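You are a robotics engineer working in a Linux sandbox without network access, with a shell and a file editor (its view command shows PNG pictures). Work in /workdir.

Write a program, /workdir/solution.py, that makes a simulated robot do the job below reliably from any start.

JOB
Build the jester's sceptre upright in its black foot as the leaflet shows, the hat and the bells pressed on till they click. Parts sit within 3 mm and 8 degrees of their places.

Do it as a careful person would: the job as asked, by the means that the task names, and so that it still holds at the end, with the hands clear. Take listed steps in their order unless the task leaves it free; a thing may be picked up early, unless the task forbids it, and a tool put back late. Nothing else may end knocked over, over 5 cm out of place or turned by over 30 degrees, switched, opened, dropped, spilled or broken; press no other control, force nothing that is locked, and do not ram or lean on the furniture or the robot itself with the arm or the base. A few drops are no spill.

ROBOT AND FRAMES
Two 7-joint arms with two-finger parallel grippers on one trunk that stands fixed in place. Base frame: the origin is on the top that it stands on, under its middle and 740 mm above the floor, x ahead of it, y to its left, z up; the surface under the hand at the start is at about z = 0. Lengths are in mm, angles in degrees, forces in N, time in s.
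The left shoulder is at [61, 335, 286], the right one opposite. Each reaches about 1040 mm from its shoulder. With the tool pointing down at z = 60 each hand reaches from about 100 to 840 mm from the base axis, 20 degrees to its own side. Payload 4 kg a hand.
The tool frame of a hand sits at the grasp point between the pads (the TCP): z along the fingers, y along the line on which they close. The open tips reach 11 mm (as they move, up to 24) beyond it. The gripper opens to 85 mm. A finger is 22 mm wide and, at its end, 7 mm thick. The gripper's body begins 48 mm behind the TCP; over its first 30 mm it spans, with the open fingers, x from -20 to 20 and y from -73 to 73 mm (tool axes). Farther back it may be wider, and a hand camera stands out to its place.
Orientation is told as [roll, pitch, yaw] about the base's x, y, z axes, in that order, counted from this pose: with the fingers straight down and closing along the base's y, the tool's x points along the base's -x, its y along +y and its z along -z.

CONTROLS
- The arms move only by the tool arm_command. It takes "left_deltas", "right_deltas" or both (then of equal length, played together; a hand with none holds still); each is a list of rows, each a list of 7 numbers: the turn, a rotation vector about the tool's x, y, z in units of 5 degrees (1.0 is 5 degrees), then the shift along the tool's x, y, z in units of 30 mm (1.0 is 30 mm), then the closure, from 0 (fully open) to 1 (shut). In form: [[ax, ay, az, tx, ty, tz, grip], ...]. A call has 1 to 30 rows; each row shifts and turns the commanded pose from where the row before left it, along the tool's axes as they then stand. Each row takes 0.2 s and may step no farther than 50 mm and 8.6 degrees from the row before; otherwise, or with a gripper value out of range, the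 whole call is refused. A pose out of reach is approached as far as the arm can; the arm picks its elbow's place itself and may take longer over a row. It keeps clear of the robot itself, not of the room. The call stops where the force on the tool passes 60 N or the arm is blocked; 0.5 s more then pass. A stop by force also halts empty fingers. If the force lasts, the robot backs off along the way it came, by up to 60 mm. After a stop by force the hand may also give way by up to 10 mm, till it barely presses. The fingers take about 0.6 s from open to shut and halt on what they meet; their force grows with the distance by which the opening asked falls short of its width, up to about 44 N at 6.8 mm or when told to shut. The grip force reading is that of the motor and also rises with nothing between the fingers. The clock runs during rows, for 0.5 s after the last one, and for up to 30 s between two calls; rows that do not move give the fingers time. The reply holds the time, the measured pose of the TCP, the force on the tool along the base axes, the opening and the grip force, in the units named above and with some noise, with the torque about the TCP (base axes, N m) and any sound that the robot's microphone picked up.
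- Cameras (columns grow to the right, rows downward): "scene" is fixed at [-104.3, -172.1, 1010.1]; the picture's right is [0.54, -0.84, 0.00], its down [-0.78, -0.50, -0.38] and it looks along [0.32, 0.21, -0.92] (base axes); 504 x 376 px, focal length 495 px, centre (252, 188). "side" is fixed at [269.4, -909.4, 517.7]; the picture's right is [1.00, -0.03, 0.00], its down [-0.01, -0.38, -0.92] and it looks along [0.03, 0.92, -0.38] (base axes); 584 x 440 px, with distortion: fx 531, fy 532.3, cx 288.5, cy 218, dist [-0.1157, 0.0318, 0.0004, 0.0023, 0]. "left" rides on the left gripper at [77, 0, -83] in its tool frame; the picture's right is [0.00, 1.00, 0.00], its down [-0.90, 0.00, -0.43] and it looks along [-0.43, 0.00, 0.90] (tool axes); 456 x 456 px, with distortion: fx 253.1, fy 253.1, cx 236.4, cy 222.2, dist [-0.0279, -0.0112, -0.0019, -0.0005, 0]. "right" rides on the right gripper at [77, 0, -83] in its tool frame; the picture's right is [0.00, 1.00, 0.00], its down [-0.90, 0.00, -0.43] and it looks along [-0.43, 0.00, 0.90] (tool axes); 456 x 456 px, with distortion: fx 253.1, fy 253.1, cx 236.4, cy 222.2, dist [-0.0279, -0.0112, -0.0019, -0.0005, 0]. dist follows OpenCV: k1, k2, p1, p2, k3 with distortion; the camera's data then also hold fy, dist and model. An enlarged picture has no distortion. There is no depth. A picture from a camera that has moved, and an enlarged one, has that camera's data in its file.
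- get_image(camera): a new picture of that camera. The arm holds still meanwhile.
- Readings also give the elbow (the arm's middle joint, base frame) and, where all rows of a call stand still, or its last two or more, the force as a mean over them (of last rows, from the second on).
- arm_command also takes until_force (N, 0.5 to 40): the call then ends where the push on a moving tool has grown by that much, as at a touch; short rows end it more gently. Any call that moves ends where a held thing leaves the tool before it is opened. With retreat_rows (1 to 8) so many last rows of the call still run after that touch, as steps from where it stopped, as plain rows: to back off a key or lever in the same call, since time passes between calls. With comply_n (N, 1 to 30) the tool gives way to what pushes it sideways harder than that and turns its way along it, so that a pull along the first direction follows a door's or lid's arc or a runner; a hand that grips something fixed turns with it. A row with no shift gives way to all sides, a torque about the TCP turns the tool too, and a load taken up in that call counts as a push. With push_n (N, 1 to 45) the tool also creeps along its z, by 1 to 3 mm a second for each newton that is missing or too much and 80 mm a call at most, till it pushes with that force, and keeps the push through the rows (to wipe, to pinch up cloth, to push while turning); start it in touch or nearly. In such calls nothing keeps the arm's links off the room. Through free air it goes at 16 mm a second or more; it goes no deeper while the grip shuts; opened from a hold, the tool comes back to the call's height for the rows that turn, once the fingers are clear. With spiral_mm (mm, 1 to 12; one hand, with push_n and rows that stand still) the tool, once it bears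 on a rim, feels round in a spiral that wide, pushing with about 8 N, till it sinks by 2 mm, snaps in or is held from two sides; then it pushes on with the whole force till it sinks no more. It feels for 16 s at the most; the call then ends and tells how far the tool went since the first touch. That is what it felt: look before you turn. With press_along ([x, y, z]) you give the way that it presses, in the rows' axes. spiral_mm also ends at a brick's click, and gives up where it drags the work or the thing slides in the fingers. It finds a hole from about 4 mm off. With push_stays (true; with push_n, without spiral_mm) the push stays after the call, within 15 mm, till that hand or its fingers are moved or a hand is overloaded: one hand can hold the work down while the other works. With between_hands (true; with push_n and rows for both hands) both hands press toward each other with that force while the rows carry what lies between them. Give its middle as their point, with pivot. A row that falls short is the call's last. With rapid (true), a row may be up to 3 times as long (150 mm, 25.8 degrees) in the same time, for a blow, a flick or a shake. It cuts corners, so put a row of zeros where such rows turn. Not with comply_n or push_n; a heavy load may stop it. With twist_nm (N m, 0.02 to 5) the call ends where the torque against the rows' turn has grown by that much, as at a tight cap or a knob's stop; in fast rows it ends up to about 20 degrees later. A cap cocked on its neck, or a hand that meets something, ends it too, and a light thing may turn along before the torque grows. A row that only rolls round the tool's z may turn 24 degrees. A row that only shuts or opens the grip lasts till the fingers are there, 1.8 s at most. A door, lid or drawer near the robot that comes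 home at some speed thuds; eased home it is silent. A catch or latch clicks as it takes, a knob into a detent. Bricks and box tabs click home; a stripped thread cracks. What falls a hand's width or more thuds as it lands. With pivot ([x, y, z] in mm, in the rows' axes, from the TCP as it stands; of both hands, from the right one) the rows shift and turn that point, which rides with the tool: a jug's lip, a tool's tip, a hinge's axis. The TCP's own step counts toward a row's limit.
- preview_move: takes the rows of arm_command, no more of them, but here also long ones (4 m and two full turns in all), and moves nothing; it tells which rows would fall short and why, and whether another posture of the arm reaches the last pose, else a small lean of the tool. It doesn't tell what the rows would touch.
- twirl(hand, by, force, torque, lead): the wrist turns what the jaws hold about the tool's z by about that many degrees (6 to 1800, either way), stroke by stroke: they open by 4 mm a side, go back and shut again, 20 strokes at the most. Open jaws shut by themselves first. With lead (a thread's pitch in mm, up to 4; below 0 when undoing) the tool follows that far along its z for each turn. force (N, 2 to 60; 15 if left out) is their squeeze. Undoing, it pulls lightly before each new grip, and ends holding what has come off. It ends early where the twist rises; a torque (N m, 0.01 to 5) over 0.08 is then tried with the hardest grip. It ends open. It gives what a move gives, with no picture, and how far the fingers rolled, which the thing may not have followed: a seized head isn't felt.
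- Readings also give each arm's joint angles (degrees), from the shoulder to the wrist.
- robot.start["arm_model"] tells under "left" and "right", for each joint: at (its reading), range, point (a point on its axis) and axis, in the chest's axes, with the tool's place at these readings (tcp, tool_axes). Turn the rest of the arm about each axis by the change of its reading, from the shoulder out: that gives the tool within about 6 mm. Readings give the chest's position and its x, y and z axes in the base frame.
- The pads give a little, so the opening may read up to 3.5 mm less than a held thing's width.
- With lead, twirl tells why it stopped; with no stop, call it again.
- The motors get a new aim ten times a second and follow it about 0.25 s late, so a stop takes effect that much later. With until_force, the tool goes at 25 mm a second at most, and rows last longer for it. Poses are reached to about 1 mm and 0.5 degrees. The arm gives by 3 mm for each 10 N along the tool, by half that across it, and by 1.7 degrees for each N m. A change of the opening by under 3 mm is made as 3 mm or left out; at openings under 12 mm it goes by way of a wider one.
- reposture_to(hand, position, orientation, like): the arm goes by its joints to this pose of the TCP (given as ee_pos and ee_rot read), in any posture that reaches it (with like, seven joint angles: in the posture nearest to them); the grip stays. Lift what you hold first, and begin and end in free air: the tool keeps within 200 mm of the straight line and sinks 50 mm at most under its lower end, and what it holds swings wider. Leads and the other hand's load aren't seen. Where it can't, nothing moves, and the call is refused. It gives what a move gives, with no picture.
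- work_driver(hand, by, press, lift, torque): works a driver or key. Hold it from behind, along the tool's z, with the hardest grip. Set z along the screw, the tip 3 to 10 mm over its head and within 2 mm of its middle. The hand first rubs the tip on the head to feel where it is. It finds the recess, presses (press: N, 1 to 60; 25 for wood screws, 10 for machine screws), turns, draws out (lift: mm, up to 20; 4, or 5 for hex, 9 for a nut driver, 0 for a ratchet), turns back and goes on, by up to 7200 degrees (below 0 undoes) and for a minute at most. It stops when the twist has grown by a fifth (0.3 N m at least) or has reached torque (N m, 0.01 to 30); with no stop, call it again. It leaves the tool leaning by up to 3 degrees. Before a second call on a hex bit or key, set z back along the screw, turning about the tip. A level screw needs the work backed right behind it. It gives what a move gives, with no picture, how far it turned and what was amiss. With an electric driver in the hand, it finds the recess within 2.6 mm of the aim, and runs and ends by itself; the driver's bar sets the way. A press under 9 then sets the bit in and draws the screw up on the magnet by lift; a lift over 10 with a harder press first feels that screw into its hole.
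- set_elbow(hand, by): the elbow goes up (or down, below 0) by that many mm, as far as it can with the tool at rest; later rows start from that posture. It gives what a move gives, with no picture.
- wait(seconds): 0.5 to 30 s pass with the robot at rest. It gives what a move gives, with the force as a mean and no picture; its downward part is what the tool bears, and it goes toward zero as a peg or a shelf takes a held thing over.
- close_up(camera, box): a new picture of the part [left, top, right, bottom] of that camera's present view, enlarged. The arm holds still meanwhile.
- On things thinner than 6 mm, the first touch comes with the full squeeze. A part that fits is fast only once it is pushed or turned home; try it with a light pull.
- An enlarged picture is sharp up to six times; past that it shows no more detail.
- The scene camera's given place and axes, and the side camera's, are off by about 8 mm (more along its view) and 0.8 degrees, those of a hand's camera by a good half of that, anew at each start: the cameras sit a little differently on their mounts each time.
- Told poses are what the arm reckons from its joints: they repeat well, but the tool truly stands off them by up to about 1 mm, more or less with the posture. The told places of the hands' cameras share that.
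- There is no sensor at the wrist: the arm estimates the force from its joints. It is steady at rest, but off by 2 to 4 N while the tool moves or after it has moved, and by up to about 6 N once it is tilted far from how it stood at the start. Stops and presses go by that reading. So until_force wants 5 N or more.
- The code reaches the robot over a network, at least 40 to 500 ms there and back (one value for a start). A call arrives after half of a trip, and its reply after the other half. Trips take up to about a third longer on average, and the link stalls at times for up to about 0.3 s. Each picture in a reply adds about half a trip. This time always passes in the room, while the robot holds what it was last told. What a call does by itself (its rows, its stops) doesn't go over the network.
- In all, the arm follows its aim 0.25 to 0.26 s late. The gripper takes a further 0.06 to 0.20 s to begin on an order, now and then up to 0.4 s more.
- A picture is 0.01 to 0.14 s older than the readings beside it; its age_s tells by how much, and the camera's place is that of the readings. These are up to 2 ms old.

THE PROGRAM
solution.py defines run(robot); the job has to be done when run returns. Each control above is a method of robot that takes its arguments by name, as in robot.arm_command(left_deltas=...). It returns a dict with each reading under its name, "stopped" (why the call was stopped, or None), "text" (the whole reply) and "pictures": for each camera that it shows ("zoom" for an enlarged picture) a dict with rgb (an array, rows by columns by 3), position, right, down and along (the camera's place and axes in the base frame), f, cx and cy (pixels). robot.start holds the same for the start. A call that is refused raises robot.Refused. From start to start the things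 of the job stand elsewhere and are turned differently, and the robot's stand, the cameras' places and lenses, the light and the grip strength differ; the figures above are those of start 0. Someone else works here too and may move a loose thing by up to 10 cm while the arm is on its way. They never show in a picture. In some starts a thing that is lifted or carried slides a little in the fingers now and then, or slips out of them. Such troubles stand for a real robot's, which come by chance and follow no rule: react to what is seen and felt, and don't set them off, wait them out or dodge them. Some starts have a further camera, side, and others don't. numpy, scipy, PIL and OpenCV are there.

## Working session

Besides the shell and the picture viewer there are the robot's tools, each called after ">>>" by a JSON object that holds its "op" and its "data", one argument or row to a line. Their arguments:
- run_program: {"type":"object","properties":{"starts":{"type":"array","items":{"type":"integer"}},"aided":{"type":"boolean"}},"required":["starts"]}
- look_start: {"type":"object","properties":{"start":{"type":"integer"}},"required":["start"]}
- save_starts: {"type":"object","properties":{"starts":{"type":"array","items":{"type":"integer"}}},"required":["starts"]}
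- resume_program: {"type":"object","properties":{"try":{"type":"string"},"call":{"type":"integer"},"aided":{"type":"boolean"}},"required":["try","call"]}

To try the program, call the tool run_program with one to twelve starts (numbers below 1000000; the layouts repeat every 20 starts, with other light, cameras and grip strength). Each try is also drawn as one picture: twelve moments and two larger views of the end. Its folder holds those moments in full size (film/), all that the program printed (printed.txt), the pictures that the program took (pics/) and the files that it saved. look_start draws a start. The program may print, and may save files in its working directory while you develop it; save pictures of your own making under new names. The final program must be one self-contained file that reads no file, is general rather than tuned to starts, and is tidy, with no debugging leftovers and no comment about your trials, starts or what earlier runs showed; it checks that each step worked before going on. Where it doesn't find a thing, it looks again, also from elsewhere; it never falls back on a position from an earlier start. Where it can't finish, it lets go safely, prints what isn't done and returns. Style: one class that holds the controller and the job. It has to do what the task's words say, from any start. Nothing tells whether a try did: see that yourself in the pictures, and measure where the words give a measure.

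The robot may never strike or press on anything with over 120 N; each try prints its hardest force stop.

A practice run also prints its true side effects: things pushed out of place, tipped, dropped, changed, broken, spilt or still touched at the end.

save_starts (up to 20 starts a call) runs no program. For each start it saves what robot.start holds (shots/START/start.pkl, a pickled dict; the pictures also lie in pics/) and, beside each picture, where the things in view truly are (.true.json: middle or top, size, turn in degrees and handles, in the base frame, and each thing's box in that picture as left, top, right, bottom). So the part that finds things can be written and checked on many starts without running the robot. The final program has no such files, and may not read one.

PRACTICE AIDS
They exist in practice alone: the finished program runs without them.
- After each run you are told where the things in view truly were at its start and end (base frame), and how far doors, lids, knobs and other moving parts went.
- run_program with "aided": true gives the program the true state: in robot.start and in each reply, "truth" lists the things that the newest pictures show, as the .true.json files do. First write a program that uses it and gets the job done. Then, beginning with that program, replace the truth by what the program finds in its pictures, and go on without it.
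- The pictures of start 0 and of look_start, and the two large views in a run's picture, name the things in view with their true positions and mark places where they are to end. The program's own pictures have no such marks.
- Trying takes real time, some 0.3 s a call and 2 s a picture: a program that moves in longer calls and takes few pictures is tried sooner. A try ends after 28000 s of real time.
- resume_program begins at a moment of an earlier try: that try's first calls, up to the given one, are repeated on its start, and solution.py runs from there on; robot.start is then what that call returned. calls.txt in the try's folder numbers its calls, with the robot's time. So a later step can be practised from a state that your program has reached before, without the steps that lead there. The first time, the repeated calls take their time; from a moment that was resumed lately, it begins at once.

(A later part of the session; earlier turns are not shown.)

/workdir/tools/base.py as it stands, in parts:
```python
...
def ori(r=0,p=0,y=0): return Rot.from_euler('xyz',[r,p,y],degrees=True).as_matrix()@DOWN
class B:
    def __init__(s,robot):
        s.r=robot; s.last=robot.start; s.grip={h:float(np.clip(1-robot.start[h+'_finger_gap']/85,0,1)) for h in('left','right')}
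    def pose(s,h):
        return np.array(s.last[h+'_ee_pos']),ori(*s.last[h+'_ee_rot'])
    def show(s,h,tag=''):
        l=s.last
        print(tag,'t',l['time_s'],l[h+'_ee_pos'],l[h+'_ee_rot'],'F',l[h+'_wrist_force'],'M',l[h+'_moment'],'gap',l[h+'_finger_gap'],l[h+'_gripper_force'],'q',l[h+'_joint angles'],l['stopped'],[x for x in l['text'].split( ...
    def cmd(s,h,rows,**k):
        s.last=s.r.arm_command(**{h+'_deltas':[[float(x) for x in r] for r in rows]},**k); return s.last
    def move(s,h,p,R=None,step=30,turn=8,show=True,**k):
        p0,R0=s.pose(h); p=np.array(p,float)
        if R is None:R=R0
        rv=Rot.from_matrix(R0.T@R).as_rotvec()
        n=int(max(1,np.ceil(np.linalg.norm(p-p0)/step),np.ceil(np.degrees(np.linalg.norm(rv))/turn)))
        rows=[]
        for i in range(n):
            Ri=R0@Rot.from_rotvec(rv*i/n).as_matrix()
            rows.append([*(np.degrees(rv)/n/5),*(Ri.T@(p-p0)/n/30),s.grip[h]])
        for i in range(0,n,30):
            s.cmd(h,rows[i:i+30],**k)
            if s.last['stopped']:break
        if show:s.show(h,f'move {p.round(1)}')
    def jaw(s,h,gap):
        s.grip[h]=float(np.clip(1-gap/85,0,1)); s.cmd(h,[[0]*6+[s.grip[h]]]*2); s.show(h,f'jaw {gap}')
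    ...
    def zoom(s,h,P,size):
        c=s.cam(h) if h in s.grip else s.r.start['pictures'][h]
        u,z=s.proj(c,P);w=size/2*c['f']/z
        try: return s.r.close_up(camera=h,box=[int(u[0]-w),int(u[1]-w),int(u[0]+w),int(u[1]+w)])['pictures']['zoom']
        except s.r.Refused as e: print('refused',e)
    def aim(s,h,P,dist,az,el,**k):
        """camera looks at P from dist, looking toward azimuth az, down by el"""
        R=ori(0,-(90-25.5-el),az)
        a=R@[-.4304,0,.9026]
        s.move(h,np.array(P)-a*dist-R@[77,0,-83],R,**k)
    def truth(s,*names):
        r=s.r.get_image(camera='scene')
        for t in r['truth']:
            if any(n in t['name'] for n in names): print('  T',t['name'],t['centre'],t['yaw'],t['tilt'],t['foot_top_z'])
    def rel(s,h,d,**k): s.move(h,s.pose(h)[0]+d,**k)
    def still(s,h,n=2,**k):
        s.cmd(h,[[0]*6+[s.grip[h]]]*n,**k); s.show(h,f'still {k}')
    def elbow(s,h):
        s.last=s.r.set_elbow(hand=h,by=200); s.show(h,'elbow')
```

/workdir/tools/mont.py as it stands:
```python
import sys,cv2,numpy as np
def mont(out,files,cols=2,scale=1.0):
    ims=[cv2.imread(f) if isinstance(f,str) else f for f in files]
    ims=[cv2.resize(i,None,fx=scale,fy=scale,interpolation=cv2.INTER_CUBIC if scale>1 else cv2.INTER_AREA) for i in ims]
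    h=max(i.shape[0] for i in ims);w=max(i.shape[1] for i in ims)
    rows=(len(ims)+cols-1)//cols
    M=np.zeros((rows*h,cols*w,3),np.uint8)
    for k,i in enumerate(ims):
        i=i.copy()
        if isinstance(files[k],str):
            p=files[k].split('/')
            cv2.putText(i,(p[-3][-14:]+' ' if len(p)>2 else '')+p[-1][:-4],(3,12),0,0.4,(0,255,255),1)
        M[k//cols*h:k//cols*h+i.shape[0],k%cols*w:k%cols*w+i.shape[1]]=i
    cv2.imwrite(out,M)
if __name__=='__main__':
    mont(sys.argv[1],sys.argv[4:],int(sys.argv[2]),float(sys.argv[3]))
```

```bash
cd /workdir; cat > tools/last.sh <<'E'
R=$(ls -d runs/*/ | tail -1); echo $R
cut -c1-${1:-300} $R/printed.txt
python3 tools/mont.py tmp/a.png ${2:-4} ${3:-0.8} $(ls $R/pics/*.png | grep -v -e /000_ -e scene)
E
bash tools/last.sh
```

```text
runs/005_start6/
move [330. 330. 330.] t 2.2 [329.4, 330.6, 330.3] [-0.3, 0.1, 60.3] F [-0.4, -0.5, -0.9] M [0.1, 0.11, -0.02] gap 85.1 0.0 q [-20.2, -5.1, -17.4, 106.8, -1.9, 77.9, 123.0] None []
elbow t 3.1 [329.9, 330.4, 330.1] [0.1, 0.1, 60.0] F [0.0, -0.9, -1.6] M [0.06, 0.1, 0.02] gap 85.1 0.1 q [-20.0, -4.8, -17.6, 106.5, -1.5, 78.1, 122.7] None ['left hand out of reach, approached as far as the arm can: row 1']
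move [ 300. -100.  330.] t 6.2 [300.0, -99.6, 330.8] [-0.1, 0.0, -90.0] F [-0.7, -1.4, -1.3] M [0.17, -0.14, 0.01] gap 85.1 0.0 q [0.7, 6.7, -47.7, 97.4, 5.0, 78.2, 40.8] None []
elbow t 7.1 [300.3, -99.9, 330.4] [-0.1, 0.0, -89.8] F [-0.4, -1.7, -1.5] M [0.2, -0.12, 0.01] gap 85.1 0.2 q [0.6, 6.7, -47.7, 97.4, 5.0, 78.2, 41.0] None ['right hand out of reach, approached as far as the arm can: row 1']
move [250. -50. 330.] t 8.2 [249.4, -50.0, 329.8] [-0.1, -0.1, -89.8] F [-0.3, -0.6, -0.7] M [0.07, 0.01, 0.0] gap 85.1 0.0 q [10.7, 8.4, -51.4, 96.6, 6.7, 78.4, 27.0] None []
still {} t 9.2 [249.6, -50.1, 329.7] [-0.1, -0.1, -90.3] F [-0.5, -0.5, -0.7] M [0.09, 0.01, -0.02] gap 85.1 0.0 q [10.8, 8.4, -51.3, 96.6, 6.6, 78.4, 26.6] None []
still {} t 10.2 [249.6, -50.1, 329.7] [-0.1, -0.1, -90.3] F [-0.6, -0.5, -0.7] M [0.09, 0.0, -0.02] gap 85.1 0.0 q [10.8, 8.4, -51.3, 96.6, 6.6, 78.4, 26.6] None []
still {} t 11.2 [249.6, -50.1, 329.7] [-0.1, -0.1, -90.3] F [-0.5, -0.6, -1.1] M [0.1, 0.02, -0.02] gap 85.1 0.1 q [10.8, 8.4, -51.3, 96.6, 6.6, 78.4, 26.6] None []
dx 0.2 t 12.0 [249.6, -50.1, 329.7] [-0.1, -0.1, -90.3] F [-0.4, -0.6, -0.8] M [0.1, 0.02, -0.02] gap 85.1 0.0 q [10.8, 8.4, -51.3, 96.6, 6.6, 78.4, 26.6] None []
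dx 0.2 t 12.7 [249.6, -50.1, 329.7] [-0.1, -0.1, -90.3] F [-0.6, -0.5, -0.8] M [0.09, -0.01, -0.02] gap 85.1 0.1 q [10.8, 8.4, -51.3, 96.6, 6.6, 78.4, 26.6] None []
dx 0.2 t 13.5 [250.2, -49.2, 329.7] [-0.1, -0.1, -90.3] F [-0.8, -0.6, -1.0] M [0.12, -0.03, -0.02] gap 85.1 0.0 q [10.9, 8.6, -51.3, 96.5, 6.8, 78.4, 26.4] None []
dx 0.2 t 14.3 [250.2, -49.4, 329.8] [-0.1, -0.1, -90.3] F [-0.7, -0.5, -0.7] M [0.1, -0.02, -0.03] gap 85.1 0.0 q [10.9, 8.5, -51.3, 96.5, 6.8, 78.4, 26.4] None []
dx -0.2 t 15.1 [250.2, -49.4, 329.7] [-0.1, -0.1, -90.3] F [-0.8, -0.5, -0.9] M [0.11, -0.03, -0.02] gap 85.1 0.1 q [10.9, 8.6, -51.3, 96.5, 6.8, 78.4, 26.4] None []
dx -0.2 t 15.8 [250.2, -49.4, 329.7] [-0.1, -0.1, -90.3] F [-0.9, -0.5, -1.0] M [0.1, -0.04, -0.03] gap 85.1 0.1 q [10.9, 8.6, -51.3, 96.5, 6.8, 78.4, 26.4] None []
dx -0.2 t 16.6 [250.3, -49.4, 329.7] [-0.1, -0.1, -90.3] F [-0.8, -0.2, -0.9] M [0.07, -0.04, -0.02] gap 85.1 0.1 q [10.9, 8.6, -51.3, 96.5, 6.8, 78.4, 26.4] None []
dx -0.2 t 17.4 [250.2, -49.4, 329.7] [-0.1, -0.1, -90.3] F [-0.8, -0.5, -1.0] M [0.11, -0.03, -0.02] gap 85.1 0.1 q [10.9, 8.6, -51.3, 96.5, 6.8, 78.4, 26.4] None []
dx -0.2 t 18.2 [250.3, -50.5, 329.7] [-0.1, -0.1, -90.3] F [-0.3, -0.1, -0.8] M [0.06, -0.03, -0.05] gap 85.1 0.1 q [10.7, 8.4, -51.2, 96.6, 6.6, 78.3, 26.7] None []
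move [275. 120. 150.] t 20.7 [274.2, 120.8, 150.3] [-0.2, -0.2, -90.3] F [-0.4, -1.2, 1.7] M [0.28, 0.0, -0.01] gap 85.1 0.0 q [40.5, 41.3, -41.0, 87.9, 29.1, 62.2, 1.4] None []
elbow t 22.5 [274.7, 120.8, 151.1] [-0.1, 0.0, -90.3] F [-0.5, -0.1, -0.4] M [-0.06, -0.04, -0.08] gap 85.1 0.1 q [55.6, 35.3, -14.0, 88.7, 9.5, 57.2, 17.4] None ['right hand out of reach, approached as far as the arm can: row 1']
jaw 0 t 24.0 [274.7, 120.7, 151.0] [-0.1, 0.0, -90.3] F [-0.4, 0.0, -0.4] M [-0.09, -0.02, -0.08] gap 0.0 19.9 q [55.6, 35.3, -14.1, 88.7, 9.5, 57.2, 17.4] None []
move [275. 120.  42.] t 25.4 [274.8, 119.7, 41.9] [-0.1, -0.1, -90.3] F [-0.7, 0.0, -0.5] M [0.06, -0.09, -0.06] gap 0.0 19.6 q [56.9, 44.9, -11.9, 94.5, 12.5, 42.0, 15.0] None []
jaw 0 t 26.4 [275.2, 120.0, 42.6] [-0.1, 0.0, -90.3] F [-0.7, -0.1, -0.7] M [0.08, -0.08, -0.06] gap 0.0 19.1 q [56.8, 44.8, -11.9, 94.5, 12.5, 41.9, 15.0] None []
move [275.2 120.   28.6] t 28.9 [275.2, 120.1, 35.7] [-0.1, 0.0, -90.3] F [-0.1, -0.4, -0.1] M [0.03, -0.01, -0.05] gap 0.0 19.2 q [57.0, 45.6, -11.7, 94.7, 12.7, 41.1, 14.8] stopped in row 10 (right hand): the force on the tool changed by as much as was asked; the commanded pose now lies on the row
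still {} t 29.9 [275.2, 120.1, 35.7] [-0.1, 0.0, -90.3] F [0.0, -0.1, -0.5] M [0.02, -0.01, -0.06] gap 0.0 19.1 q [57.0, 45.6, -11.7, 94.7, 12.7, 41.1, 14.8] None []
move [275.2 120.1  40.7] t 30.6 [274.9, 119.8, 40.8] [-0.1, 0.0, -90.3] F [-0.3, -0.4, -2.7] M [0.07, 0.04, -0.05] gap 0.0 19.7 q [56.9, 45.0, -11.9, 94.6, 12.6, 41.7, 14.9] None []
jaw 26 t 32.0 [274.9, 119.8, 40.8] [-0.1, 0.0, -90.3] F [-0.2, -0.4, -2.5] M [0.07, 0.05, -0.05] gap 26.0 0.1 q [56.9, 45.0, -11.9, 94.6, 12.6, 41.7, 14.9] None []
move [274.9 119.8  26.8] t 34.3 [275.1, 120.2, 35.7] [-0.1, 0.0, -90.3] F [0.1, 0.9, -1.2] M [-0.18, 0.04, -0.02] gap 26.0 0.1 q [57.0, 45.6, -11.8, 94.6, 12.7, 41.1, 14.8] stopped in row 8 (right hand): the force on the tool changed by as much as was asked; the commanded pose now lies on the row's 
still {} t 35.2 [275.1, 120.3, 35.7] [-0.1, 0.0, -90.3] F [0.3, 0.9, -1.2] M [-0.17, 0.05, -0.03] gap 26.0 0.0 q [57.0, 45.6, -11.8, 94.6, 12.7, 41.1, 14.8] None []
move [275.1 120.3  40.7] t 36.0 [275.1, 119.9, 40.9] [-0.1, 0.0, -90.3] F [-0.8, 1.3, -2.6] M [-0.18, -0.05, 0.02] gap 26.0 0.1 q [56.8, 45.0, -11.9, 94.6, 12.6, 41.8, 14.9] None []
jaw 44 t 37.2 [275.1, 119.9, 40.9] [-0.1, 0.0, -90.3] F [-0.8, 1.3, -2.4] M [-0.18, -0.05, 0.02] gap 44.0 0.1 q [56.8, 45.0, -11.9, 94.6, 12.6, 41.8, 14.9] None []
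move [275.1 119.9  26.9] t 39.6 [275.1, 120.5, 33.9] [-0.1, 0.0, -90.3] F [-0.4, 1.0, 0.2] M [-0.17, -0.05, 0.03] gap 44.0 0.0 q [57.0, 45.8, -11.7, 94.7, 12.8, 40.9, 14.7] stopped in row 9 (right hand): the force on the tool changed by as much as was asked; the commanded pose now lies on the row's 
still {} t 40.6 [275.1, 120.5, 33.9] [-0.1, 0.0, -90.3] F [-0.4, 0.8, 0.7] M [-0.15, -0.06, 0.04] gap 44.0 0.8 q [57.0, 45.8, -11.7, 94.7, 12.8, 40.9, 14.7] None []
move [275.1 120.5  38.9] t 41.4 [275.1, 119.9, 38.5] [-0.1, 0.0, -90.3] F [-0.2, 1.4, -1.1] M [-0.29, 0.05, -0.06] gap 44.0 0.0 q [56.9, 45.3, -11.9, 94.7, 12.7, 41.5, 14.8] None []
jaw 58 t 42.8 [275.1, 119.9, 38.5] [-0.1, 0.0, -90.3] F [-0.3, 1.5, -0.8] M [-0.29, 0.04, -0.06] gap 58.0 0.0 q [56.9, 45.3, -11.9, 94.7, 12.7, 41.5, 14.8] None []
move [275.1 119.9  24.5] t 45.6 [275.2, 120.1, 31.5] [-0.1, 0.0, -90.4] F [-0.4, 1.2, 1.7] M [-0.2, -0.02, -0.04] gap 58.0 0.0 q [57.0, 46.0, -11.7, 94.8, 12.9, 40.5, 14.6] stopped in row 11 (right hand): the force on the tool changed by as much as was asked; the commanded pose now lies on the row's
still {} t 46.5 [275.2, 120.2, 31.5] [-0.1, 0.0, -90.4] F [-0.2, 1.3, 1.3] M [-0.18, -0.02, -0.03] gap 58.0 0.2 q [57.0, 46.0, -11.7, 94.8, 12.9, 40.6, 14.6] None []
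move [275.2 120.2  36.5] t 47.3 [274.8, 120.1, 36.2] [-0.1, 0.0, -90.3] F [0.0, 0.6, 0.2] M [-0.1, 0.04, -0.05] gap 58.0 0.0 q [56.9, 45.5, -11.9, 94.7, 12.8, 41.1, 14.7] None []
move [275. 120. 300.] t 49.9 [275.3, 120.4, 300.6] [-0.1, 0.1, -90.3] F [0.1, 1.0, -1.2] M [-0.18, 0.13, -0.06] gap 58.0 0.2 q [54.3, 27.9, -16.7, 72.3, 7.7, 80.9, 19.3] None []
jaw 40 t 51.1 [275.4, 120.4, 300.3] [-0.1, 0.0, -90.3] F [0.1, 1.1, -1.1] M [-0.21, 0.12, -0.07] gap 40.0 0.1 q [54.3, 27.9, -16.7, 72.3, 7.7, 80.9, 19.3] None []
move [ 368. -185.  300.] t 54.0 [368.2, -185.6, 299.7] [0.0, 0.1, -90.3] F [-0.2, 1.9, -1.6] M [-0.35, -0.01, -0.11] gap 40.0 0.0 q [18.0, 5.8, -7.6, 101.8, 0.7, 72.4, 63.9] None []
elbow t 54.9 [368.2, -185.1, 299.6] [0.0, 0.0, -90.3] F [0.0, 1.9, -1.6] M [-0.34, 0.01, -0.11] gap 40.0 0.0 q [18.1, 5.9, -7.6, 101.8, 0.8, 72.4, 63.8] None ['right hand out of reach, approached as far as the arm can: row 1']
move [ 368. -185.  185.] t 56.4 [368.9, -184.6, 184.3] [-0.1, 0.0, -90.3] F [-1.0, 2.2, 1.0] M [-0.25, -0.16, -0.09] gap 40.0 0.0 q [18.4, 14.0, -8.0, 115.8, 2.5, 50.4, 61.9] None []
jaw 0 t 58.0 [368.4, -184.9, 185.0] [0.0, 0.0, -90.3] F [-0.2, 2.4, 0.8] M [-0.26, -0.06, -0.07] gap 8.1 23.6 q [18.4, 13.9, -8.0, 115.8, 2.5, 50.5, 62.0] None []
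move [ 368.4 -184.9  215. ] t 60.3 [368.7, -184.5, 215.9] [0.0, 0.0, -90.3] F [0.2, 1.4, -1.9] M [-0.13, 0.14, -0.09] gap 8.1 24.3 q [18.0, 11.2, -8.3, 112.5, 1.9, 56.5, 62.5] None []
move [ 368.7 -184.5  255.9] t 61.3 [368.2, -184.9, 255.7] [0.0, 0.0, -90.3] F [-0.8, 0.4, -1.9] M [-0.1, -0.17, -0.1] gap 8.1 23.5 q [17.6, 8.2, -8.4, 107.7, 1.3, 64.1, 63.2] None []
  T striped stick [368.0, -185.0, 187.0] -90.0 0 [85.0, 289.0]
move [248.  30. 255.] t 64.3 [246.7, 29.9, 254.5] [-0.2, 0.0, -90.3] F [-0.3, 0.4, 0.4] M [-0.11, -0.02, -0.05] gap 8.1 23.8 q [49.0, 17.3, -17.5, 96.9, 5.4, 66.7, 21.9] None []
elbow t 65.1 [247.1, 29.5, 254.6] [-0.1, 0.0, -90.3] F [-0.5, 0.4, 0.6] M [-0.1, -0.05, -0.06] gap 8.1 23.7 q [48.9, 17.3, -17.5, 96.9, 5.4, 66.7, 21.9] None ['right hand out of reach, approached as far as the arm can: row 1']
move [248.  30. 215.] t 66.1 [248.6, 30.1, 214.7] [-0.1, 0.0, -90.3] F [1.6, 1.1, 0.9] M [-0.26, 0.25, -0.04] gap 8.1 23.8 q [49.2, 20.1, -17.2, 101.2, 6.6, 59.8, 20.9] None []
  T striped stick [248.0, 30.0, 147.0] -90.0 0 [45.0, 249.0]
move [248.6  30.1 179.7] t 70.2 [249.0, 30.7, 191.0] [-0.1, 0.0, -90.3] F [1.1, 1.7, 0.8] M [-0.26, 0.24, 0.08] gap 8.1 23.9 q [49.5, 21.9, -17.0, 103.5, 7.5, 55.8, 20.1] stopped in row 16 (right hand): the force on the tool changed by as much as was asked; the commanded pose now lies on the row's l
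still {} t 71.1 [249.0, 30.8, 191.0] [-0.1, 0.0, -90.3] F [1.1, 1.7, 1.1] M [-0.28, 0.24, 0.08] gap 8.1 24.1 q [49.5, 22.0, -17.0, 103.4, 7.5, 55.8, 20.1] None []
  T striped stick [248.0, 30.0, 123.0] -90.0 0 [21.0, 225.0]
  T iron foot [248.0, 30.0, 26.0] -90.0 0 [11.0, 41.0]
```

View /workdir/tmp/a.png

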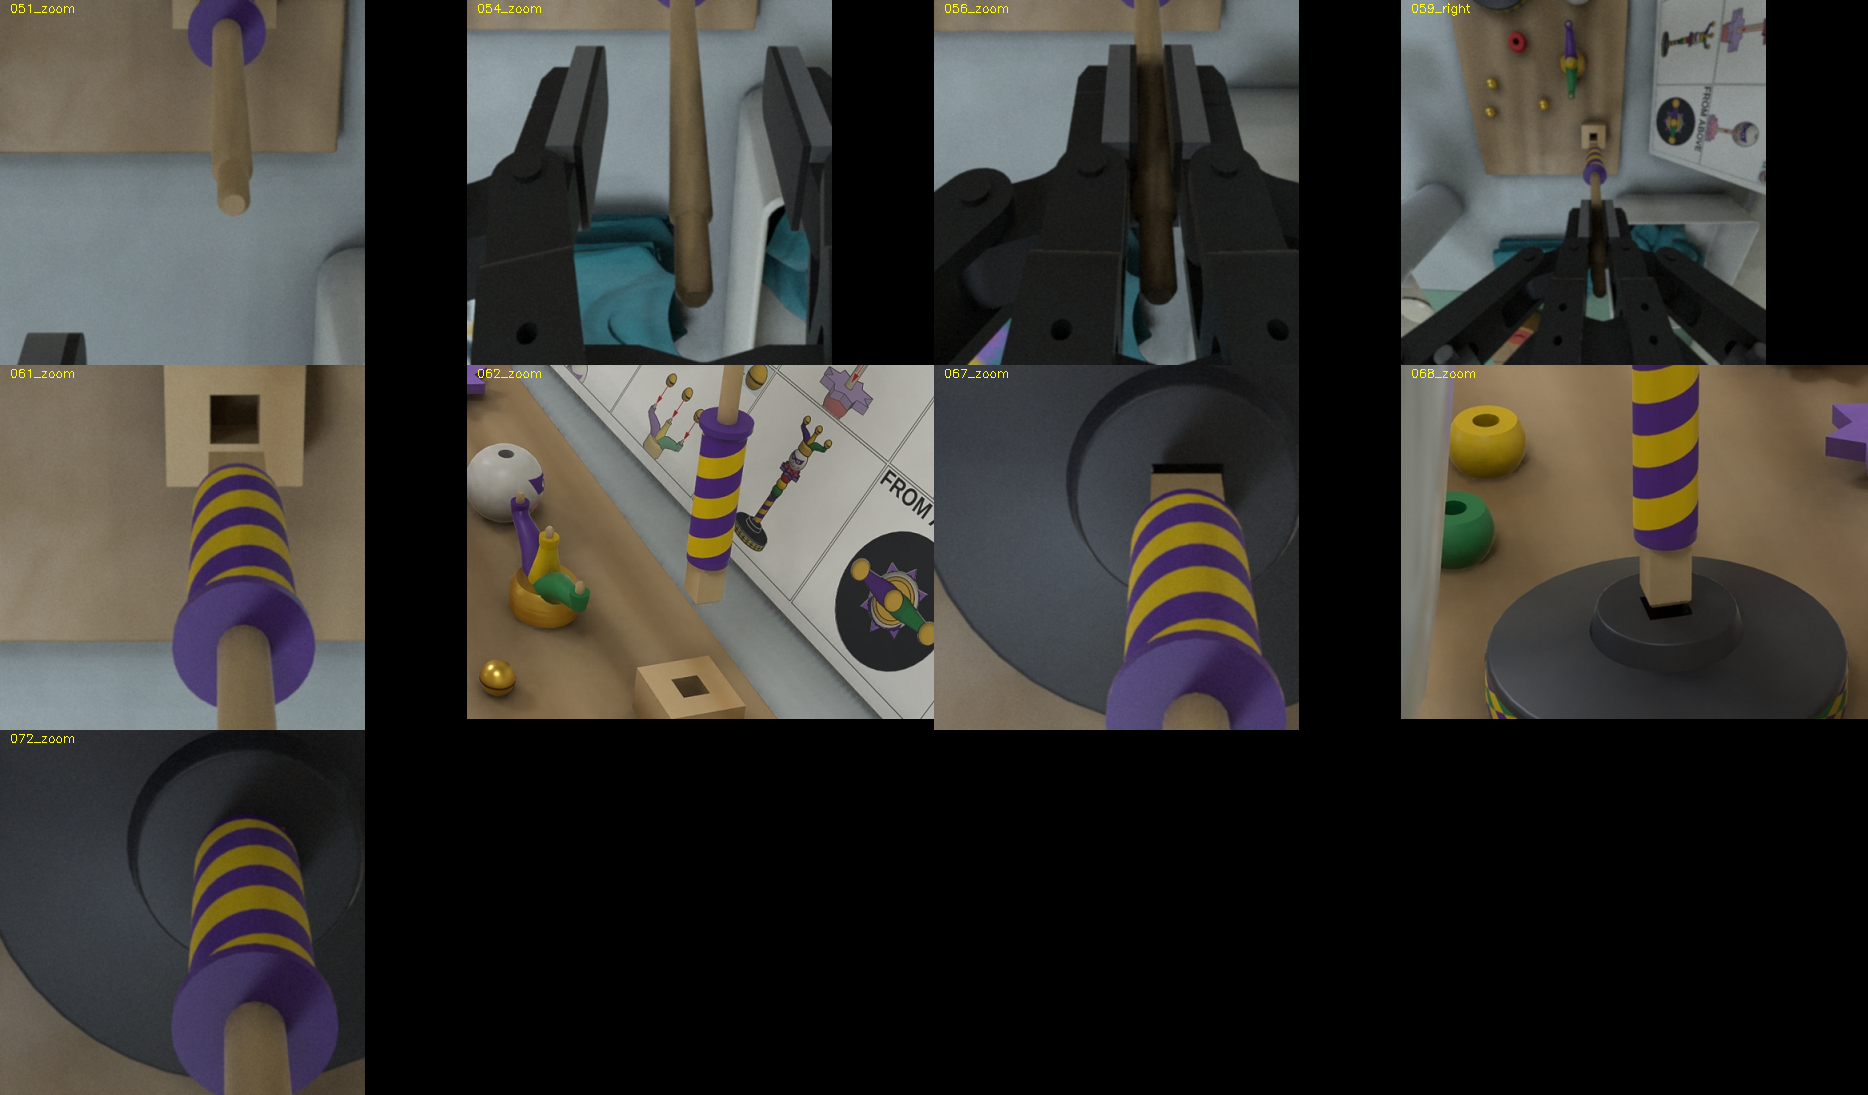

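```bash
cd /workdir; python3 - <<'E'
s=open('tools/base.py').read()
a=s.index("    def show(");b=s.index("    def cmd(")
s=s[:a]+'''    def show(s,h,tag=''):
        l=s.last
        log(tag,l[h+'_ee_pos'],l[h+'_ee_rot'],'F',l[h+'_wrist_force'],'gap',l[h+'_finger_gap'],l[h+'_gripper_force'],*[x[:200].replace('the force on the tool changed by as much as was asked; the commanded pose now lies on the row\\'s line, as far along as the tool got','touch') for x in l['text'].split('\\n') if not x.startswith(('left_','right_','chest','time_s')) and 'joints allow' not in x])
'''+s[b:]
s=s.replace("class B:","def log(*a):\n    with open('log.txt','a') as f: print(*a,file=f)\nclass B:")
s=s.replace("print('  T'","log('  T'").replace("print('refused'","log('refused'")
s=s.replace("for h in('left','right')}\n","for h in('left','right')}\n        s.goal={h:s.pose(h) for h in s.grip}\n        for h in s.grip:\n            if robot.start[h+'_gripper_force']>5:s.grip[h]=1.\n")
s=s.replace("p0,R0=s.pose(h); p=","p0,R0=s.goal[h]; p=").replace("show=True","show=False")
s=s.replace("        if show:s.show(h,f'move {p.round(1)}')","""        s.goal[h]=(p,R)
        if s.last['stopped']:
            u=(p-p0)/np.linalg.norm(p-p0); s.goal[h]=(p0+u*((s.pose(h)[0]-p0)@u),R)
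        if 'out of reach' in s.last['text']: s.goal[h]=s.pose(h);show=True
        if show or k or s.last['stopped'] or 'sound' in s.last['text']:s.show(h,f'move {p.round(1)}')""")
s=s.replace("s.move(h,s.pose(h)[0]+d","s.move(h,s.goal[h][0]+d").replace("s.show(h,'elbow')","s.goal[h]=s.pose(h)")
s=s.replace("s.show(h,f'still {k}')","s.show(h,f'still {k}')\n        if k: s.goal[h]=s.pose(h)")
open('tools/base.py','w').write(s)
E
sed -i 's#\$R/printed.txt#$R/log.txt#' tools/last.sh
tail -3 runs/005_start6/calls.txt
cat tools/base.py - > solution.py <<'E'
def run(robot):
    b=B(robot)
    tr=robot.get_image(camera='scene')['truth']
    T={t['name']:np.array(t['centre']) for t in tr}
    F=T['iron foot'][:2]
    h='right'
    b.still(h,5,push_n=15)
    b.jaw(h,40)
    b.move(h,[*F,300],ori(0,0,-90))
    b.truth('stick')
    b.aim('left',[*F,215],230,-90,20)
    robot.get_image(camera='left')
    b.zoom('left',[*F,215],50)
    b.zoom('left',[*F,170],140)
    b.move('left',[330,400,330],ori(0,0,-60))
    for n,z,op,zr in (('green bead',37,40,180),('yellow bead',37,40,180),('red bead',37,40,180),('large lilac ruff',36,72,180),('small pink ruff',38,62,186),('jester head',42,62,206)):
        P=T[n]; y=-90
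        if 'head' in n: y=-90+178-360+60
        b.move(h,[*P[:2],300],ori(0,0,y))
        b.jaw(h,op)
        if n=='red bead': y=-180;b.move(h,[*P[:2],300],ori(0,0,-135));b.move(h,[*P[:2],300],ori(0,0,-250))
        b.move(h,[*P[:2],z+30]);b.move(h,[*P[:2],z],step=5)
        b.jaw(h,0)
        b.move(h,[*P[:2],300])
        b.move(h,[*F,300],ori(0,0,-30 if 'head' in n else -90) if 'head' not in n else ori(0,0,-120))
        if 'head' in n: b.move(h,[*F,300],ori(0,0,-30))
        b.move(h,[*F,225+z-11+12],step=10,show=True)
        b.zoom(h,[*F,238],60)
        b.move(h,[*F,zr],step=3,until_force=6)
        b.truth(n,'stick')
        b.jaw(h,op)
        b.move(h,[*F,300])
        b.truth(n,'stick')
E
```

```text
60 71.1 s arm_command
61 71.2 s close_up
62 71.3 s get_image
```

```bash
cd /workdir; python3 - <<'E'
s=open('solution.py').read()
s=s.replace("        if 'head' in n: y=-90+178-360+60\n","").replace("('jester head',42,62,206)","('jester head',42,54,206)")
s=s.replace("ori(0,0,-30 if 'head' in n else -90) if 'head' not in n else ori(0,0,-120))","ori(0,0,-90) if 'head' not in n else ori(0,0,-180))").replace("[*F,300],ori(0,0,-30))","[*F,300],ori(0,0,-268))")
open('solution.py','w').write(s)
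E
```

```text
(no output)
```

>>> {"op": "resume_program", "data": {
  "try": "005_start6",
  "call": 60,
  "aided": true
}}

```text
start 6: the program ran to its end; ended at 228 s after 97 calls; force stops 0; side effects: none; picture: runs/006_start6/film.png
truly, at the start (base frame, mm): striped stick middle [368.0, -185.0, 117.0], turned -90.0 degrees; green bead middle [203.0, 123.0, 19.0], turned 22.0 degrees; yellow bead middle [224.0, 176.0, 19.0], turned -176.0 degrees; red bead middle [265.0, -58.0, 19.0], turned 166.0 degrees; large lilac ruff middle [358.0, 140.0, 23.0], turned -90.0 degrees; small pink ruff middle [348.0, 230.0, 23.0], turned -90.0 degrees; jester head middle [348.0, 3.0, 30.0], turned 88.0 degrees; jester hat middle [338.0, -85.0, 36.0], turned -90.0 degrees; gold bell middle [219.0, -109.0, 19.0], turned 38.0 degrees; gold bell middle [293.0, -139.0, 19.0], turned 178.0 degrees; gold bell middle [209.0, -149.0, 19.0], turned 95.0 degrees; sceptre leaflet middle [549.0, -6.0, 133.0], turned -87.0 degrees; sceptre work board middle [293.0, 30.0, 18.0], turned -90.0 degrees; iron foot middle [248.0, 30.0, 26.0], turned -90.0 degrees; teal painting t-shirt middle [520.0, -464.0, 36.0], its own corners (two of the hem, then the upper outer ends) [[599.0, -460.0, 5.0], [527.0, -468.0, 5.0], [471.0, -366.0, 5.0], [575.0, -541.0, 5.0]], the middle of its top edge [436.0, -441.0, 9.0], 20% lying open; shirt basket middle [523.0, -455.0, 45.0], turned 90.0 degrees
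truly, at the end (base frame, mm): striped stick middle [248.0, 30.0, 123.0], turned -90.0 degrees; green bead middle [248.0, 30.0, 119.0], turned 26.0 degrees; yellow bead middle [248.0, 30.0, 134.0], turned -166.0 degrees; red bead middle [248.0, 30.0, 150.0], turned -41.0 degrees; large lilac ruff middle [248.0, 30.0, 162.0], turned -89.0 degrees; small pink ruff middle [248.0, 30.0, 169.0], turned -89.0 degrees; jester head middle [247.0, 30.0, 191.0], turned -87.0 degrees; jester hat middle [338.0, -85.0, 36.0], turned -90.0 degrees; gold bell middle [219.0, -109.0, 19.0], turned 38.0 degrees; gold bell middle [293.0, -139.0, 19.0], turned 178.0 degrees; gold bell middle [209.0, -149.0, 19.0], turned 95.0 degrees; iron foot middle [248.0, 30.0, 26.0], turned -90.0 degrees; sceptre work board middle [293.0, 30.0, 18.0], turned -90.0 degrees; sceptre leaflet middle [549.0, -6.0, 133.0], turned -87.0 degrees
```

```bash
cd /workdir; bash tools/last.sh 220 5 0.8
```

```text
runs/006_start6/
still {'push_n': 15} [249.1, 32.1, 190.8] [0.0, 0.3, -90.3] F [0.2, 0.5, 15.5] gap 8.1 23.6
jaw 40 [249.1, 32.1, 190.7] [0.0, 0.3, -90.3] F [0.9, 2.0, -0.3] gap 39.5 0.1
  T striped stick [248.0, 30.0, 123.0] -90.0 0 [21.0, 225.0]
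jaw 40 [202.4, 121.9, 292.3] [0.1, -0.2, -89.8] F [0.8, -1.5, 0.7] gap 39.5 0.1
jaw 0 [201.6, 121.5, 35.7] [0.1, -0.1, -89.6] F [-1.2, 0.2, 10.5] gap 25.5 23.1
move [248.  30. 263.] [247.2, 28.3, 255.0] [0.1, -0.4, -89.7] F [0.8, 2.1, 0.9] gap 25.5 23.4
move [248.  30. 180.] [248.0, 28.4, 177.3] [0.2, -0.4, -89.7] F [-0.7, 1.2, 0.4] gap 25.5 23.5 stopped in row 28 (right hand): touch
  T striped stick [248.0, 30.0, 123.0] -90.0 0 [21.0, 225.0]
  T green bead [248.0, 31.0, 161.0] 22.0 0 [153.0, 169.0]
jaw 40 [247.2, 28.3, 177.3] [0.2, -0.4, -89.7] F [0.1, 1.6, -0.6] gap 40.3 0.1
  T striped stick [248.0, 30.0, 123.0] -90.0 0 [21.0, 225.0]
  T green bead [248.0, 30.0, 119.0] 26.0 0 [111.0, 127.0]
jaw 40 [223.0, 174.7, 299.0] [0.2, -0.3, -89.6] F [0.1, -0.1, -0.3] gap 40.3 0.1
jaw 0 [222.9, 173.7, 36.1] [0.2, -0.4, -89.7] F [-1.0, 0.8, 0.7] gap 25.5 24.3
move [248.  30. 263.] [247.7, 28.6, 263.1] [0.1, -0.1, -90.1] F [0.4, 2.3, 1.0] gap 25.5 24.1
move [248.  30. 180.] [247.3, 28.4, 179.4] [0.1, -0.2, -90.1] F [0.2, -0.5, 0.5] gap 25.5 24.5
  T striped stick [247.0, 31.0, 123.0] -90.0 0 [21.0, 225.0]
  T yellow bead [247.0, 31.0, 163.0] -176.0 0 [155.0, 171.0]
jaw 40 [247.3, 28.5, 179.2] [0.1, -0.1, -90.1] F [0.3, -0.4, 0.5] gap 40.3 0.0
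  T striped stick [248.0, 30.0, 123.0] -90.0 0 [21.0, 225.0]
  T yellow bead [248.0, 31.0, 135.0] -166.0 0 [127.0, 143.0]
jaw 40 [264.7, -59.5, 299.9] [0.1, -0.1, -90.1] F [0.5, 2.8, 0.0] gap 40.3 0.0
jaw 0 [264.9, -59.9, 37.1] [0.1, 0.2, 110.1] F [0.0, 2.2, 0.7] gap 25.2 23.9
move [248.  30. 263.] [247.5, 28.2, 262.2] [0.3, -0.2, -90.2] F [-0.1, 0.0, 0.0] gap 25.2 23.7
move [248.  30. 180.] [248.0, 29.4, 250.6] [0.4, 0.0, -90.2] F [1.7, 0.5, 0.5] gap 25.2 23.6 stopped in row 7 (right hand): touch
  T striped stick [248.0, 30.0, 123.0] -90.0 0 [21.0, 225.0]
  T red bead [248.0, 27.0, 233.0] -33.0 6 [223.0, 243.0]
jaw 40 [247.8, 28.7, 250.9] [-0.1, -0.1, -90.2] F [0.6, 1.0, -0.9] gap 40.3 0.0
  T striped stick [248.0, 30.0, 123.0] -90.0 0 [21.0, 225.0]
  T red bead [248.0, 30.0, 151.0] -41.0 0 [143.0, 159.0]
jaw 72 [357.6, 138.6, 299.6] [-0.1, -0.2, -89.9] F [-0.1, 1.7, -1.8] gap 72.5 0.0
jaw 0 [357.3, 137.2, 36.5] [0.0, -0.2, -89.9] F [0.7, 0.9, -0.2] gap 58.0 23.8
move [248.  30. 262.] [247.0, 28.6, 261.7] [-0.1, -0.2, -89.9] F [0.5, 1.6, 1.9] gap 58.0 24.1
move [248.  30. 180.] [247.6, 28.2, 181.4] [-0.1, -0.2, -89.9] F [0.9, -0.3, 1.5] gap 58.0 23.5
  T striped stick [248.0, 30.0, 123.0] -90.0 0 [21.0, 225.0]
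  T large lilac ruff [247.0, 31.0, 168.0] -90.0 1 [164.0, 172.0]
jaw 72 [247.6, 28.2, 181.4] [-0.1, -0.2, -89.9] F [0.6, -0.1, 1.6] gap 72.5 0.1
  T striped stick [248.0, 30.0, 123.0] -90.0 0 [21.0, 225.0]
  T large lilac ruff [247.0, 30.0, 162.0] -89.0 0 [159.0, 166.0]
jaw 62 [347.3, 229.0, 300.3] [-0.2, -0.3, -89.8] F [0.3, 0.4, -0.3] gap 62.4 0.1
jaw 0 [347.4, 227.5, 38.3] [-0.2, -0.3, -89.9] F [0.1, -0.1, 1.2] gap 45.9 23.5
move [248.  30. 264.] [247.0, 28.7, 264.6] [0.0, -0.3, -89.9] F [-0.6, 0.3, 0.9] gap 45.9 23.9
move [248.  30. 186.] [247.3, 29.0, 188.0] [0.1, -0.2, -89.9] F [0.6, 0.5, 4.7] gap 45.9 24.2
  T striped stick [247.0, 31.0, 123.0] -90.0 0 [21.0, 225.0]
  T small pink ruff [247.0, 31.0, 173.0] -90.0 1 [169.0, 177.0]
jaw 62 [247.5, 28.7, 187.0] [0.1, -0.2, -89.9] F [0.4, 1.0, 0.8] gap 62.4 0.0
  T striped stick [248.0, 30.0, 123.0] -90.0 0 [21.0, 225.0]
  T small pink ruff [247.0, 30.0, 169.0] -89.0 0 [165.0, 172.0]
jaw 54 [347.0, 1.6, 301.1] [0.0, -0.2, -89.8] F [-0.6, 1.8, 0.9] gap 54.3 0.1
jaw 0 [347.5, 0.1, 43.0] [0.0, -0.2, -89.9] F [1.5, 0.5, 1.4] gap 43.7 23.6
move [248.  30. 268.] [247.1, 28.3, 268.8] [0.1, 0.2, 92.3] F [-0.2, 0.1, 1.2] gap 43.7 23.6
move [248.  30. 206.] [247.0, 28.6, 256.4] [0.0, 0.2, 92.3] F [-0.7, 1.8, -0.9] gap 43.7 23.5 stopped in row 7 (right hand): touch
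  T striped stick [248.0, 30.0, 123.0] -90.0 0 [21.0, 225.0]
  T jester head [247.0, 25.0, 244.0] -90.0 5 [223.0, 265.0]
jaw 54 [247.1, 28.6, 256.3] [0.0, 0.2, 92.3] F [-0.5, 1.6, -0.5] gap 54.3 0.1
  T striped stick [248.0, 30.0, 123.0] -90.0 0 [21.0, 225.0]
  T jester head [247.0, 30.0, 191.0] -87.0 0 [172.0, 210.0]
```

View /workdir/tmp/a.png

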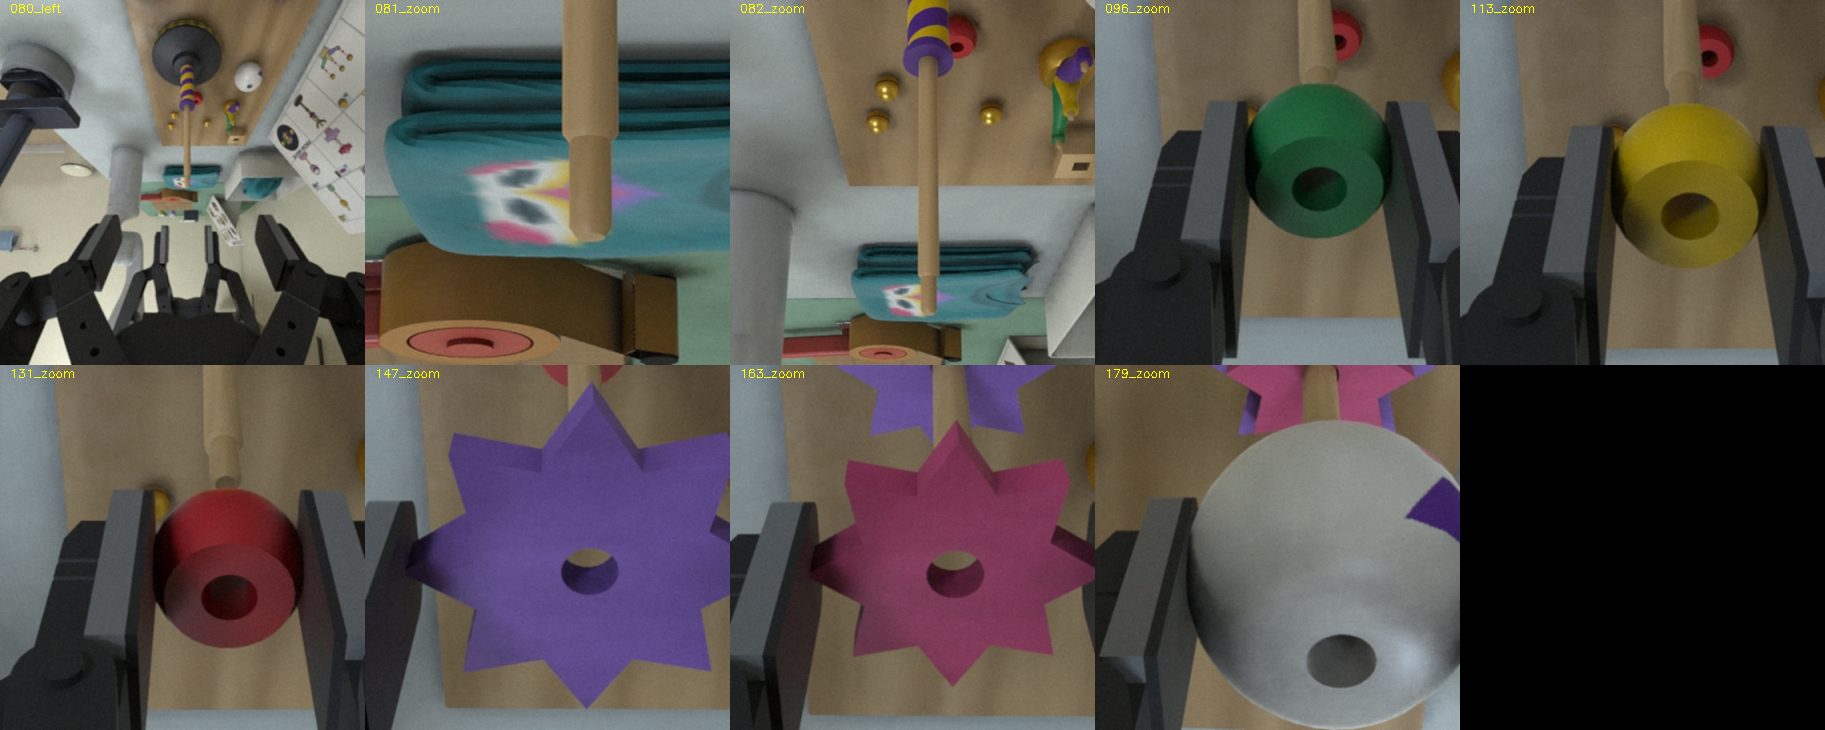

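```bash
cd /workdir; cat >> tools/base.py <<'E'
    def fine(s,h,p,R=None,**k):
        if R is None:R=s.goal[h][1]
        s.move(h,p,R,**k)
        for i in range(5):
            q,Q=s.pose(h); e=np.array(p)-q; rv=Rot.from_matrix(R@Q.T).as_rotvec()
            if np.linalg.norm(e)<.5 and np.linalg.norm(rv)<.006:break
            g=1 if np.linalg.norm(e)>1.5 else .6
            s.move(h,s.goal[h][0]+g*e,Rot.from_rotvec(g*rv).as_matrix()@s.goal[h][1])
        s.goal[h]=(np.array(p,float),R)
E
tail -2 runs/006_start6/calls.txt
cat tools/base.py - > solution.py <<'E'
def run(robot):
    b=B(robot)
    F=np.array([248,30.]);h='right';R=ori(0,0,-90)
    b.move(h,[*F,300],ori(0,0,180));b.move(h,[338,-85,300],R)
    b.zoom(h,[338,-85,35],110)
    b.jaw(h,52)
    b.fine(h,[338,-85,90],R); b.zoom(h,[338,-85,35],110)
    b.fine(h,[338,-85,37],R,step=8)
    b.jaw(h,0)
    b.move(h,[338,-85,300])
    b.fine(h,[*F,262],R)
    b.zoom(h,[*F,255],110)
    b.aim('left',[*F,235],260,-130,20)
    b.zoom('left',[*F,235],110)
    b.move(h,[*F,230],step=2,until_force=6)
    b.truth('hat','head','stick')
    b.zoom('left',[*F,235],110)
    for f in (10,20,30,45):
        b.still(h,5,push_n=f)
        b.truth('hat','head','stick')
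        if 'click' in b.last['text']:break
    b.zoom('left',[*F,235],110)
    b.jaw(h,52)
    b.fine(h,[*F,330],R)
    b.zoom(h,[*F,255],110)
    b.zoom('left',[*F,235],110)
    b.truth('hat','head','stick')
    P=[209,-149]
    b.move(h,[*P,330]);b.jaw(h,32)
    b.fine(h,[*P,70],R);b.zoom(h,[*P,19],40)
    b.fine(h,[*P,37],R,step=8);b.zoom(h,[*P,19],40)
    b.jaw(h,0);b.zoom(h,[*P,19],40)
    b.move(h,[*P,330])
    b.fine(h,[*F,300],R)
    b.zoom(h,[*F,275],50)
    b.zoom('left',[*F,275],50)
E
```

```text
156 227.9 s arm_command
157 227.9 s get_image
```

>>> {"op": "resume_program", "data": {
  "try": "006_start6",
  "call": 156,
  "aided": true
}}

```text
start 6: the program ran to its end; ended at 289 s after 58 calls; force stops 0; side effects: js bell2 is still touched; picture: runs/007_start6/film.png
truly, at the start (base frame, mm): striped stick middle [368.0, -185.0, 117.0], turned -90.0 degrees; green bead middle [203.0, 123.0, 19.0], turned 22.0 degrees; yellow bead middle [224.0, 176.0, 19.0], turned -176.0 degrees; red bead middle [265.0, -58.0, 19.0], turned 166.0 degrees; large lilac ruff middle [358.0, 140.0, 23.0], turned -90.0 degrees; small pink ruff middle [348.0, 230.0, 23.0], turned -90.0 degrees; jester head middle [348.0, 3.0, 30.0], turned 88.0 degrees; jester hat middle [338.0, -85.0, 36.0], turned -90.0 degrees; gold bell middle [219.0, -109.0, 19.0], turned 38.0 degrees; gold bell middle [293.0, -139.0, 19.0], turned 178.0 degrees; gold bell middle [209.0, -149.0, 19.0], turned 95.0 degrees; sceptre leaflet middle [549.0, -6.0, 133.0], turned -87.0 degrees; sceptre work board middle [293.0, 30.0, 18.0], turned -90.0 degrees; iron foot middle [248.0, 30.0, 26.0], turned -90.0 degrees; teal painting t-shirt middle [520.0, -464.0, 36.0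], its own corners (two of the hem, then the upper outer ends) [[599.0, -460.0, 5.0], [527.0, -468.0, 5.0], [471.0, -366.0, 5.0], [575.0, -541.0, 5.0]], the middle of its top edge [436.0, -441.0, 9.0], 20% lying open; shirt basket middle [523.0, -455.0, 45.0], turned 90.0 degrees
truly, at the end (base frame, mm): striped stick middle [248.0, 30.0, 123.0], turned -90.0 degrees; green bead middle [249.0, 30.0, 119.0], turned 26.0 degrees; yellow bead middle [249.0, 30.0, 134.0], turned -166.0 degrees; red bead middle [249.0, 30.0, 150.0], turned -41.0 degrees; large lilac ruff middle [249.0, 30.0, 162.0], turned -89.0 degrees; small pink ruff middle [249.0, 30.0, 169.0], turned -89.0 degrees; jester head middle [249.0, 30.0, 191.0], turned -86.0 degrees; jester hat middle [248.0, 30.0, 236.0], turned -91.0 degrees; gold bell middle [219.0, -109.0, 19.0], turned 38.0 degrees; gold bell middle [293.0, -139.0, 19.0], turned 178.0 degrees; gold bell middle [248.0, 31.0, 281.0], turned 95.0 degrees; iron foot middle [248.0, 30.0, 26.0], turned -90.0 degrees; sceptre work board middle [293.0, 30.0, 18.0], turned -90.0 degrees; sceptre leaflet middle [549.0, -6.0, 133.0], turned -87.0 degrees
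```

```bash
cd /workdir; bash tools/last.sh 220 4 1; tail -2 $(ls -d runs/*/ | tail -1)calls.txt
```

```text
runs/007_start6/
jaw 52 [338.1, -85.3, 299.1] [0.1, 0.0, -90.2] F [-0.2, 0.8, 0.5] gap 51.2 0.1
jaw 0 [338.2, -85.0, 36.6] [0.1, 0.0, -89.7] F [1.0, 0.5, 0.6] gap 36.1 23.9
move [332.3 130.5 318.7] [330.1, 252.0, 323.4] [-7.9, -24.4, -94.6] F [-0.8, 1.6, -0.4] gap 85.1 0.0 left hand out of reach, approached as far as the arm can: row 7 (row 7: joint 6, 7 at its end (1 is at the shoulder); s
move [248.  30. 230.] [247.8, 30.4, 237.7] [-0.1, 0.1, -90.2] F [1.7, 0.7, 0.7] gap 36.1 23.9 stopped in row 15 (right hand): touch
  T striped stick [248.0, 30.0, 123.0] -90.0 0 [21.0, 225.0]
  T jester head [247.0, 30.0, 191.0] -87.0 0 [172.0, 210.0]
  T jester hat [247.0, 30.0, 237.0] -91.0 0 [212.0, 262.0]
still {'push_n': 10} [248.2, 31.7, 237.4] [0.2, 0.3, -90.2] F [1.5, 0.1, 9.7] gap 36.1 23.8
  T striped stick [248.0, 31.0, 123.0] -90.0 0 [21.0, 225.0]
  T jester head [247.0, 31.0, 191.0] -87.0 0 [172.0, 210.0]
  T jester hat [248.0, 31.0, 237.0] -90.0 0 [212.0, 262.0]
still {'push_n': 20} [249.4, 32.5, 232.0] [0.3, 0.5, -90.1] F [-0.2, 0.2, 14.9] gap 36.1 23.2 heard: snap
  T striped stick [248.0, 31.0, 123.0] -90.0 1 [20.0, 225.0]
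  T jester head [248.0, 32.0, 191.0] -87.0 1 [172.0, 211.0]
  T jester hat [249.0, 32.0, 236.0] -91.0 1 [210.0, 261.0]
still {'push_n': 30} [249.3, 34.0, 225.4] [0.4, 0.9, -90.2] F [-0.5, -0.5, 28.1] gap 35.6 23.4
  T striped stick [248.0, 32.0, 123.0] -90.0 1 [20.0, 225.0]
  T jester head [249.0, 33.0, 191.0] -87.0 2 [171.0, 211.0]
  T jester hat [249.0, 34.0, 236.0] -91.0 1 [210.0, 261.0]
still {'push_n': 45} [250.4, 36.2, 223.7] [0.8, 1.4, -90.1] F [-0.1, -0.7, 44.4] gap 36.7 24.1
  T striped stick [249.0, 33.0, 123.0] -90.0 2 [20.0, 225.0]
  T jester head [251.0, 36.0, 190.0] -86.0 2 [170.0, 210.0]
  T jester hat [251.0, 37.0, 236.0] -91.0 2 [209.0, 262.0]
jaw 52 [250.2, 36.5, 225.4] [0.4, 1.4, -90.1] F [1.0, 0.0, 1.1] gap 52.4 0.0
  T striped stick [248.0, 30.0, 123.0] -90.0 0 [21.0, 225.0]
  T jester head [249.0, 30.0, 191.0] -86.0 0 [172.0, 210.0]
  T jester hat [248.0, 30.0, 236.0] -91.0 0 [211.0, 260.0]
jaw 32 [208.6, -149.4, 329.7] [0.2, 0.0, -90.0] F [0.7, 2.4, -0.9] gap 32.5 0.1
jaw 0 [209.1, -148.9, 37.2] [0.2, -0.1, -90.0] F [-1.4, 0.1, 0.3] gap 16.8 24.3
213 289.3 s close_up
214 289.4 s close_up
```

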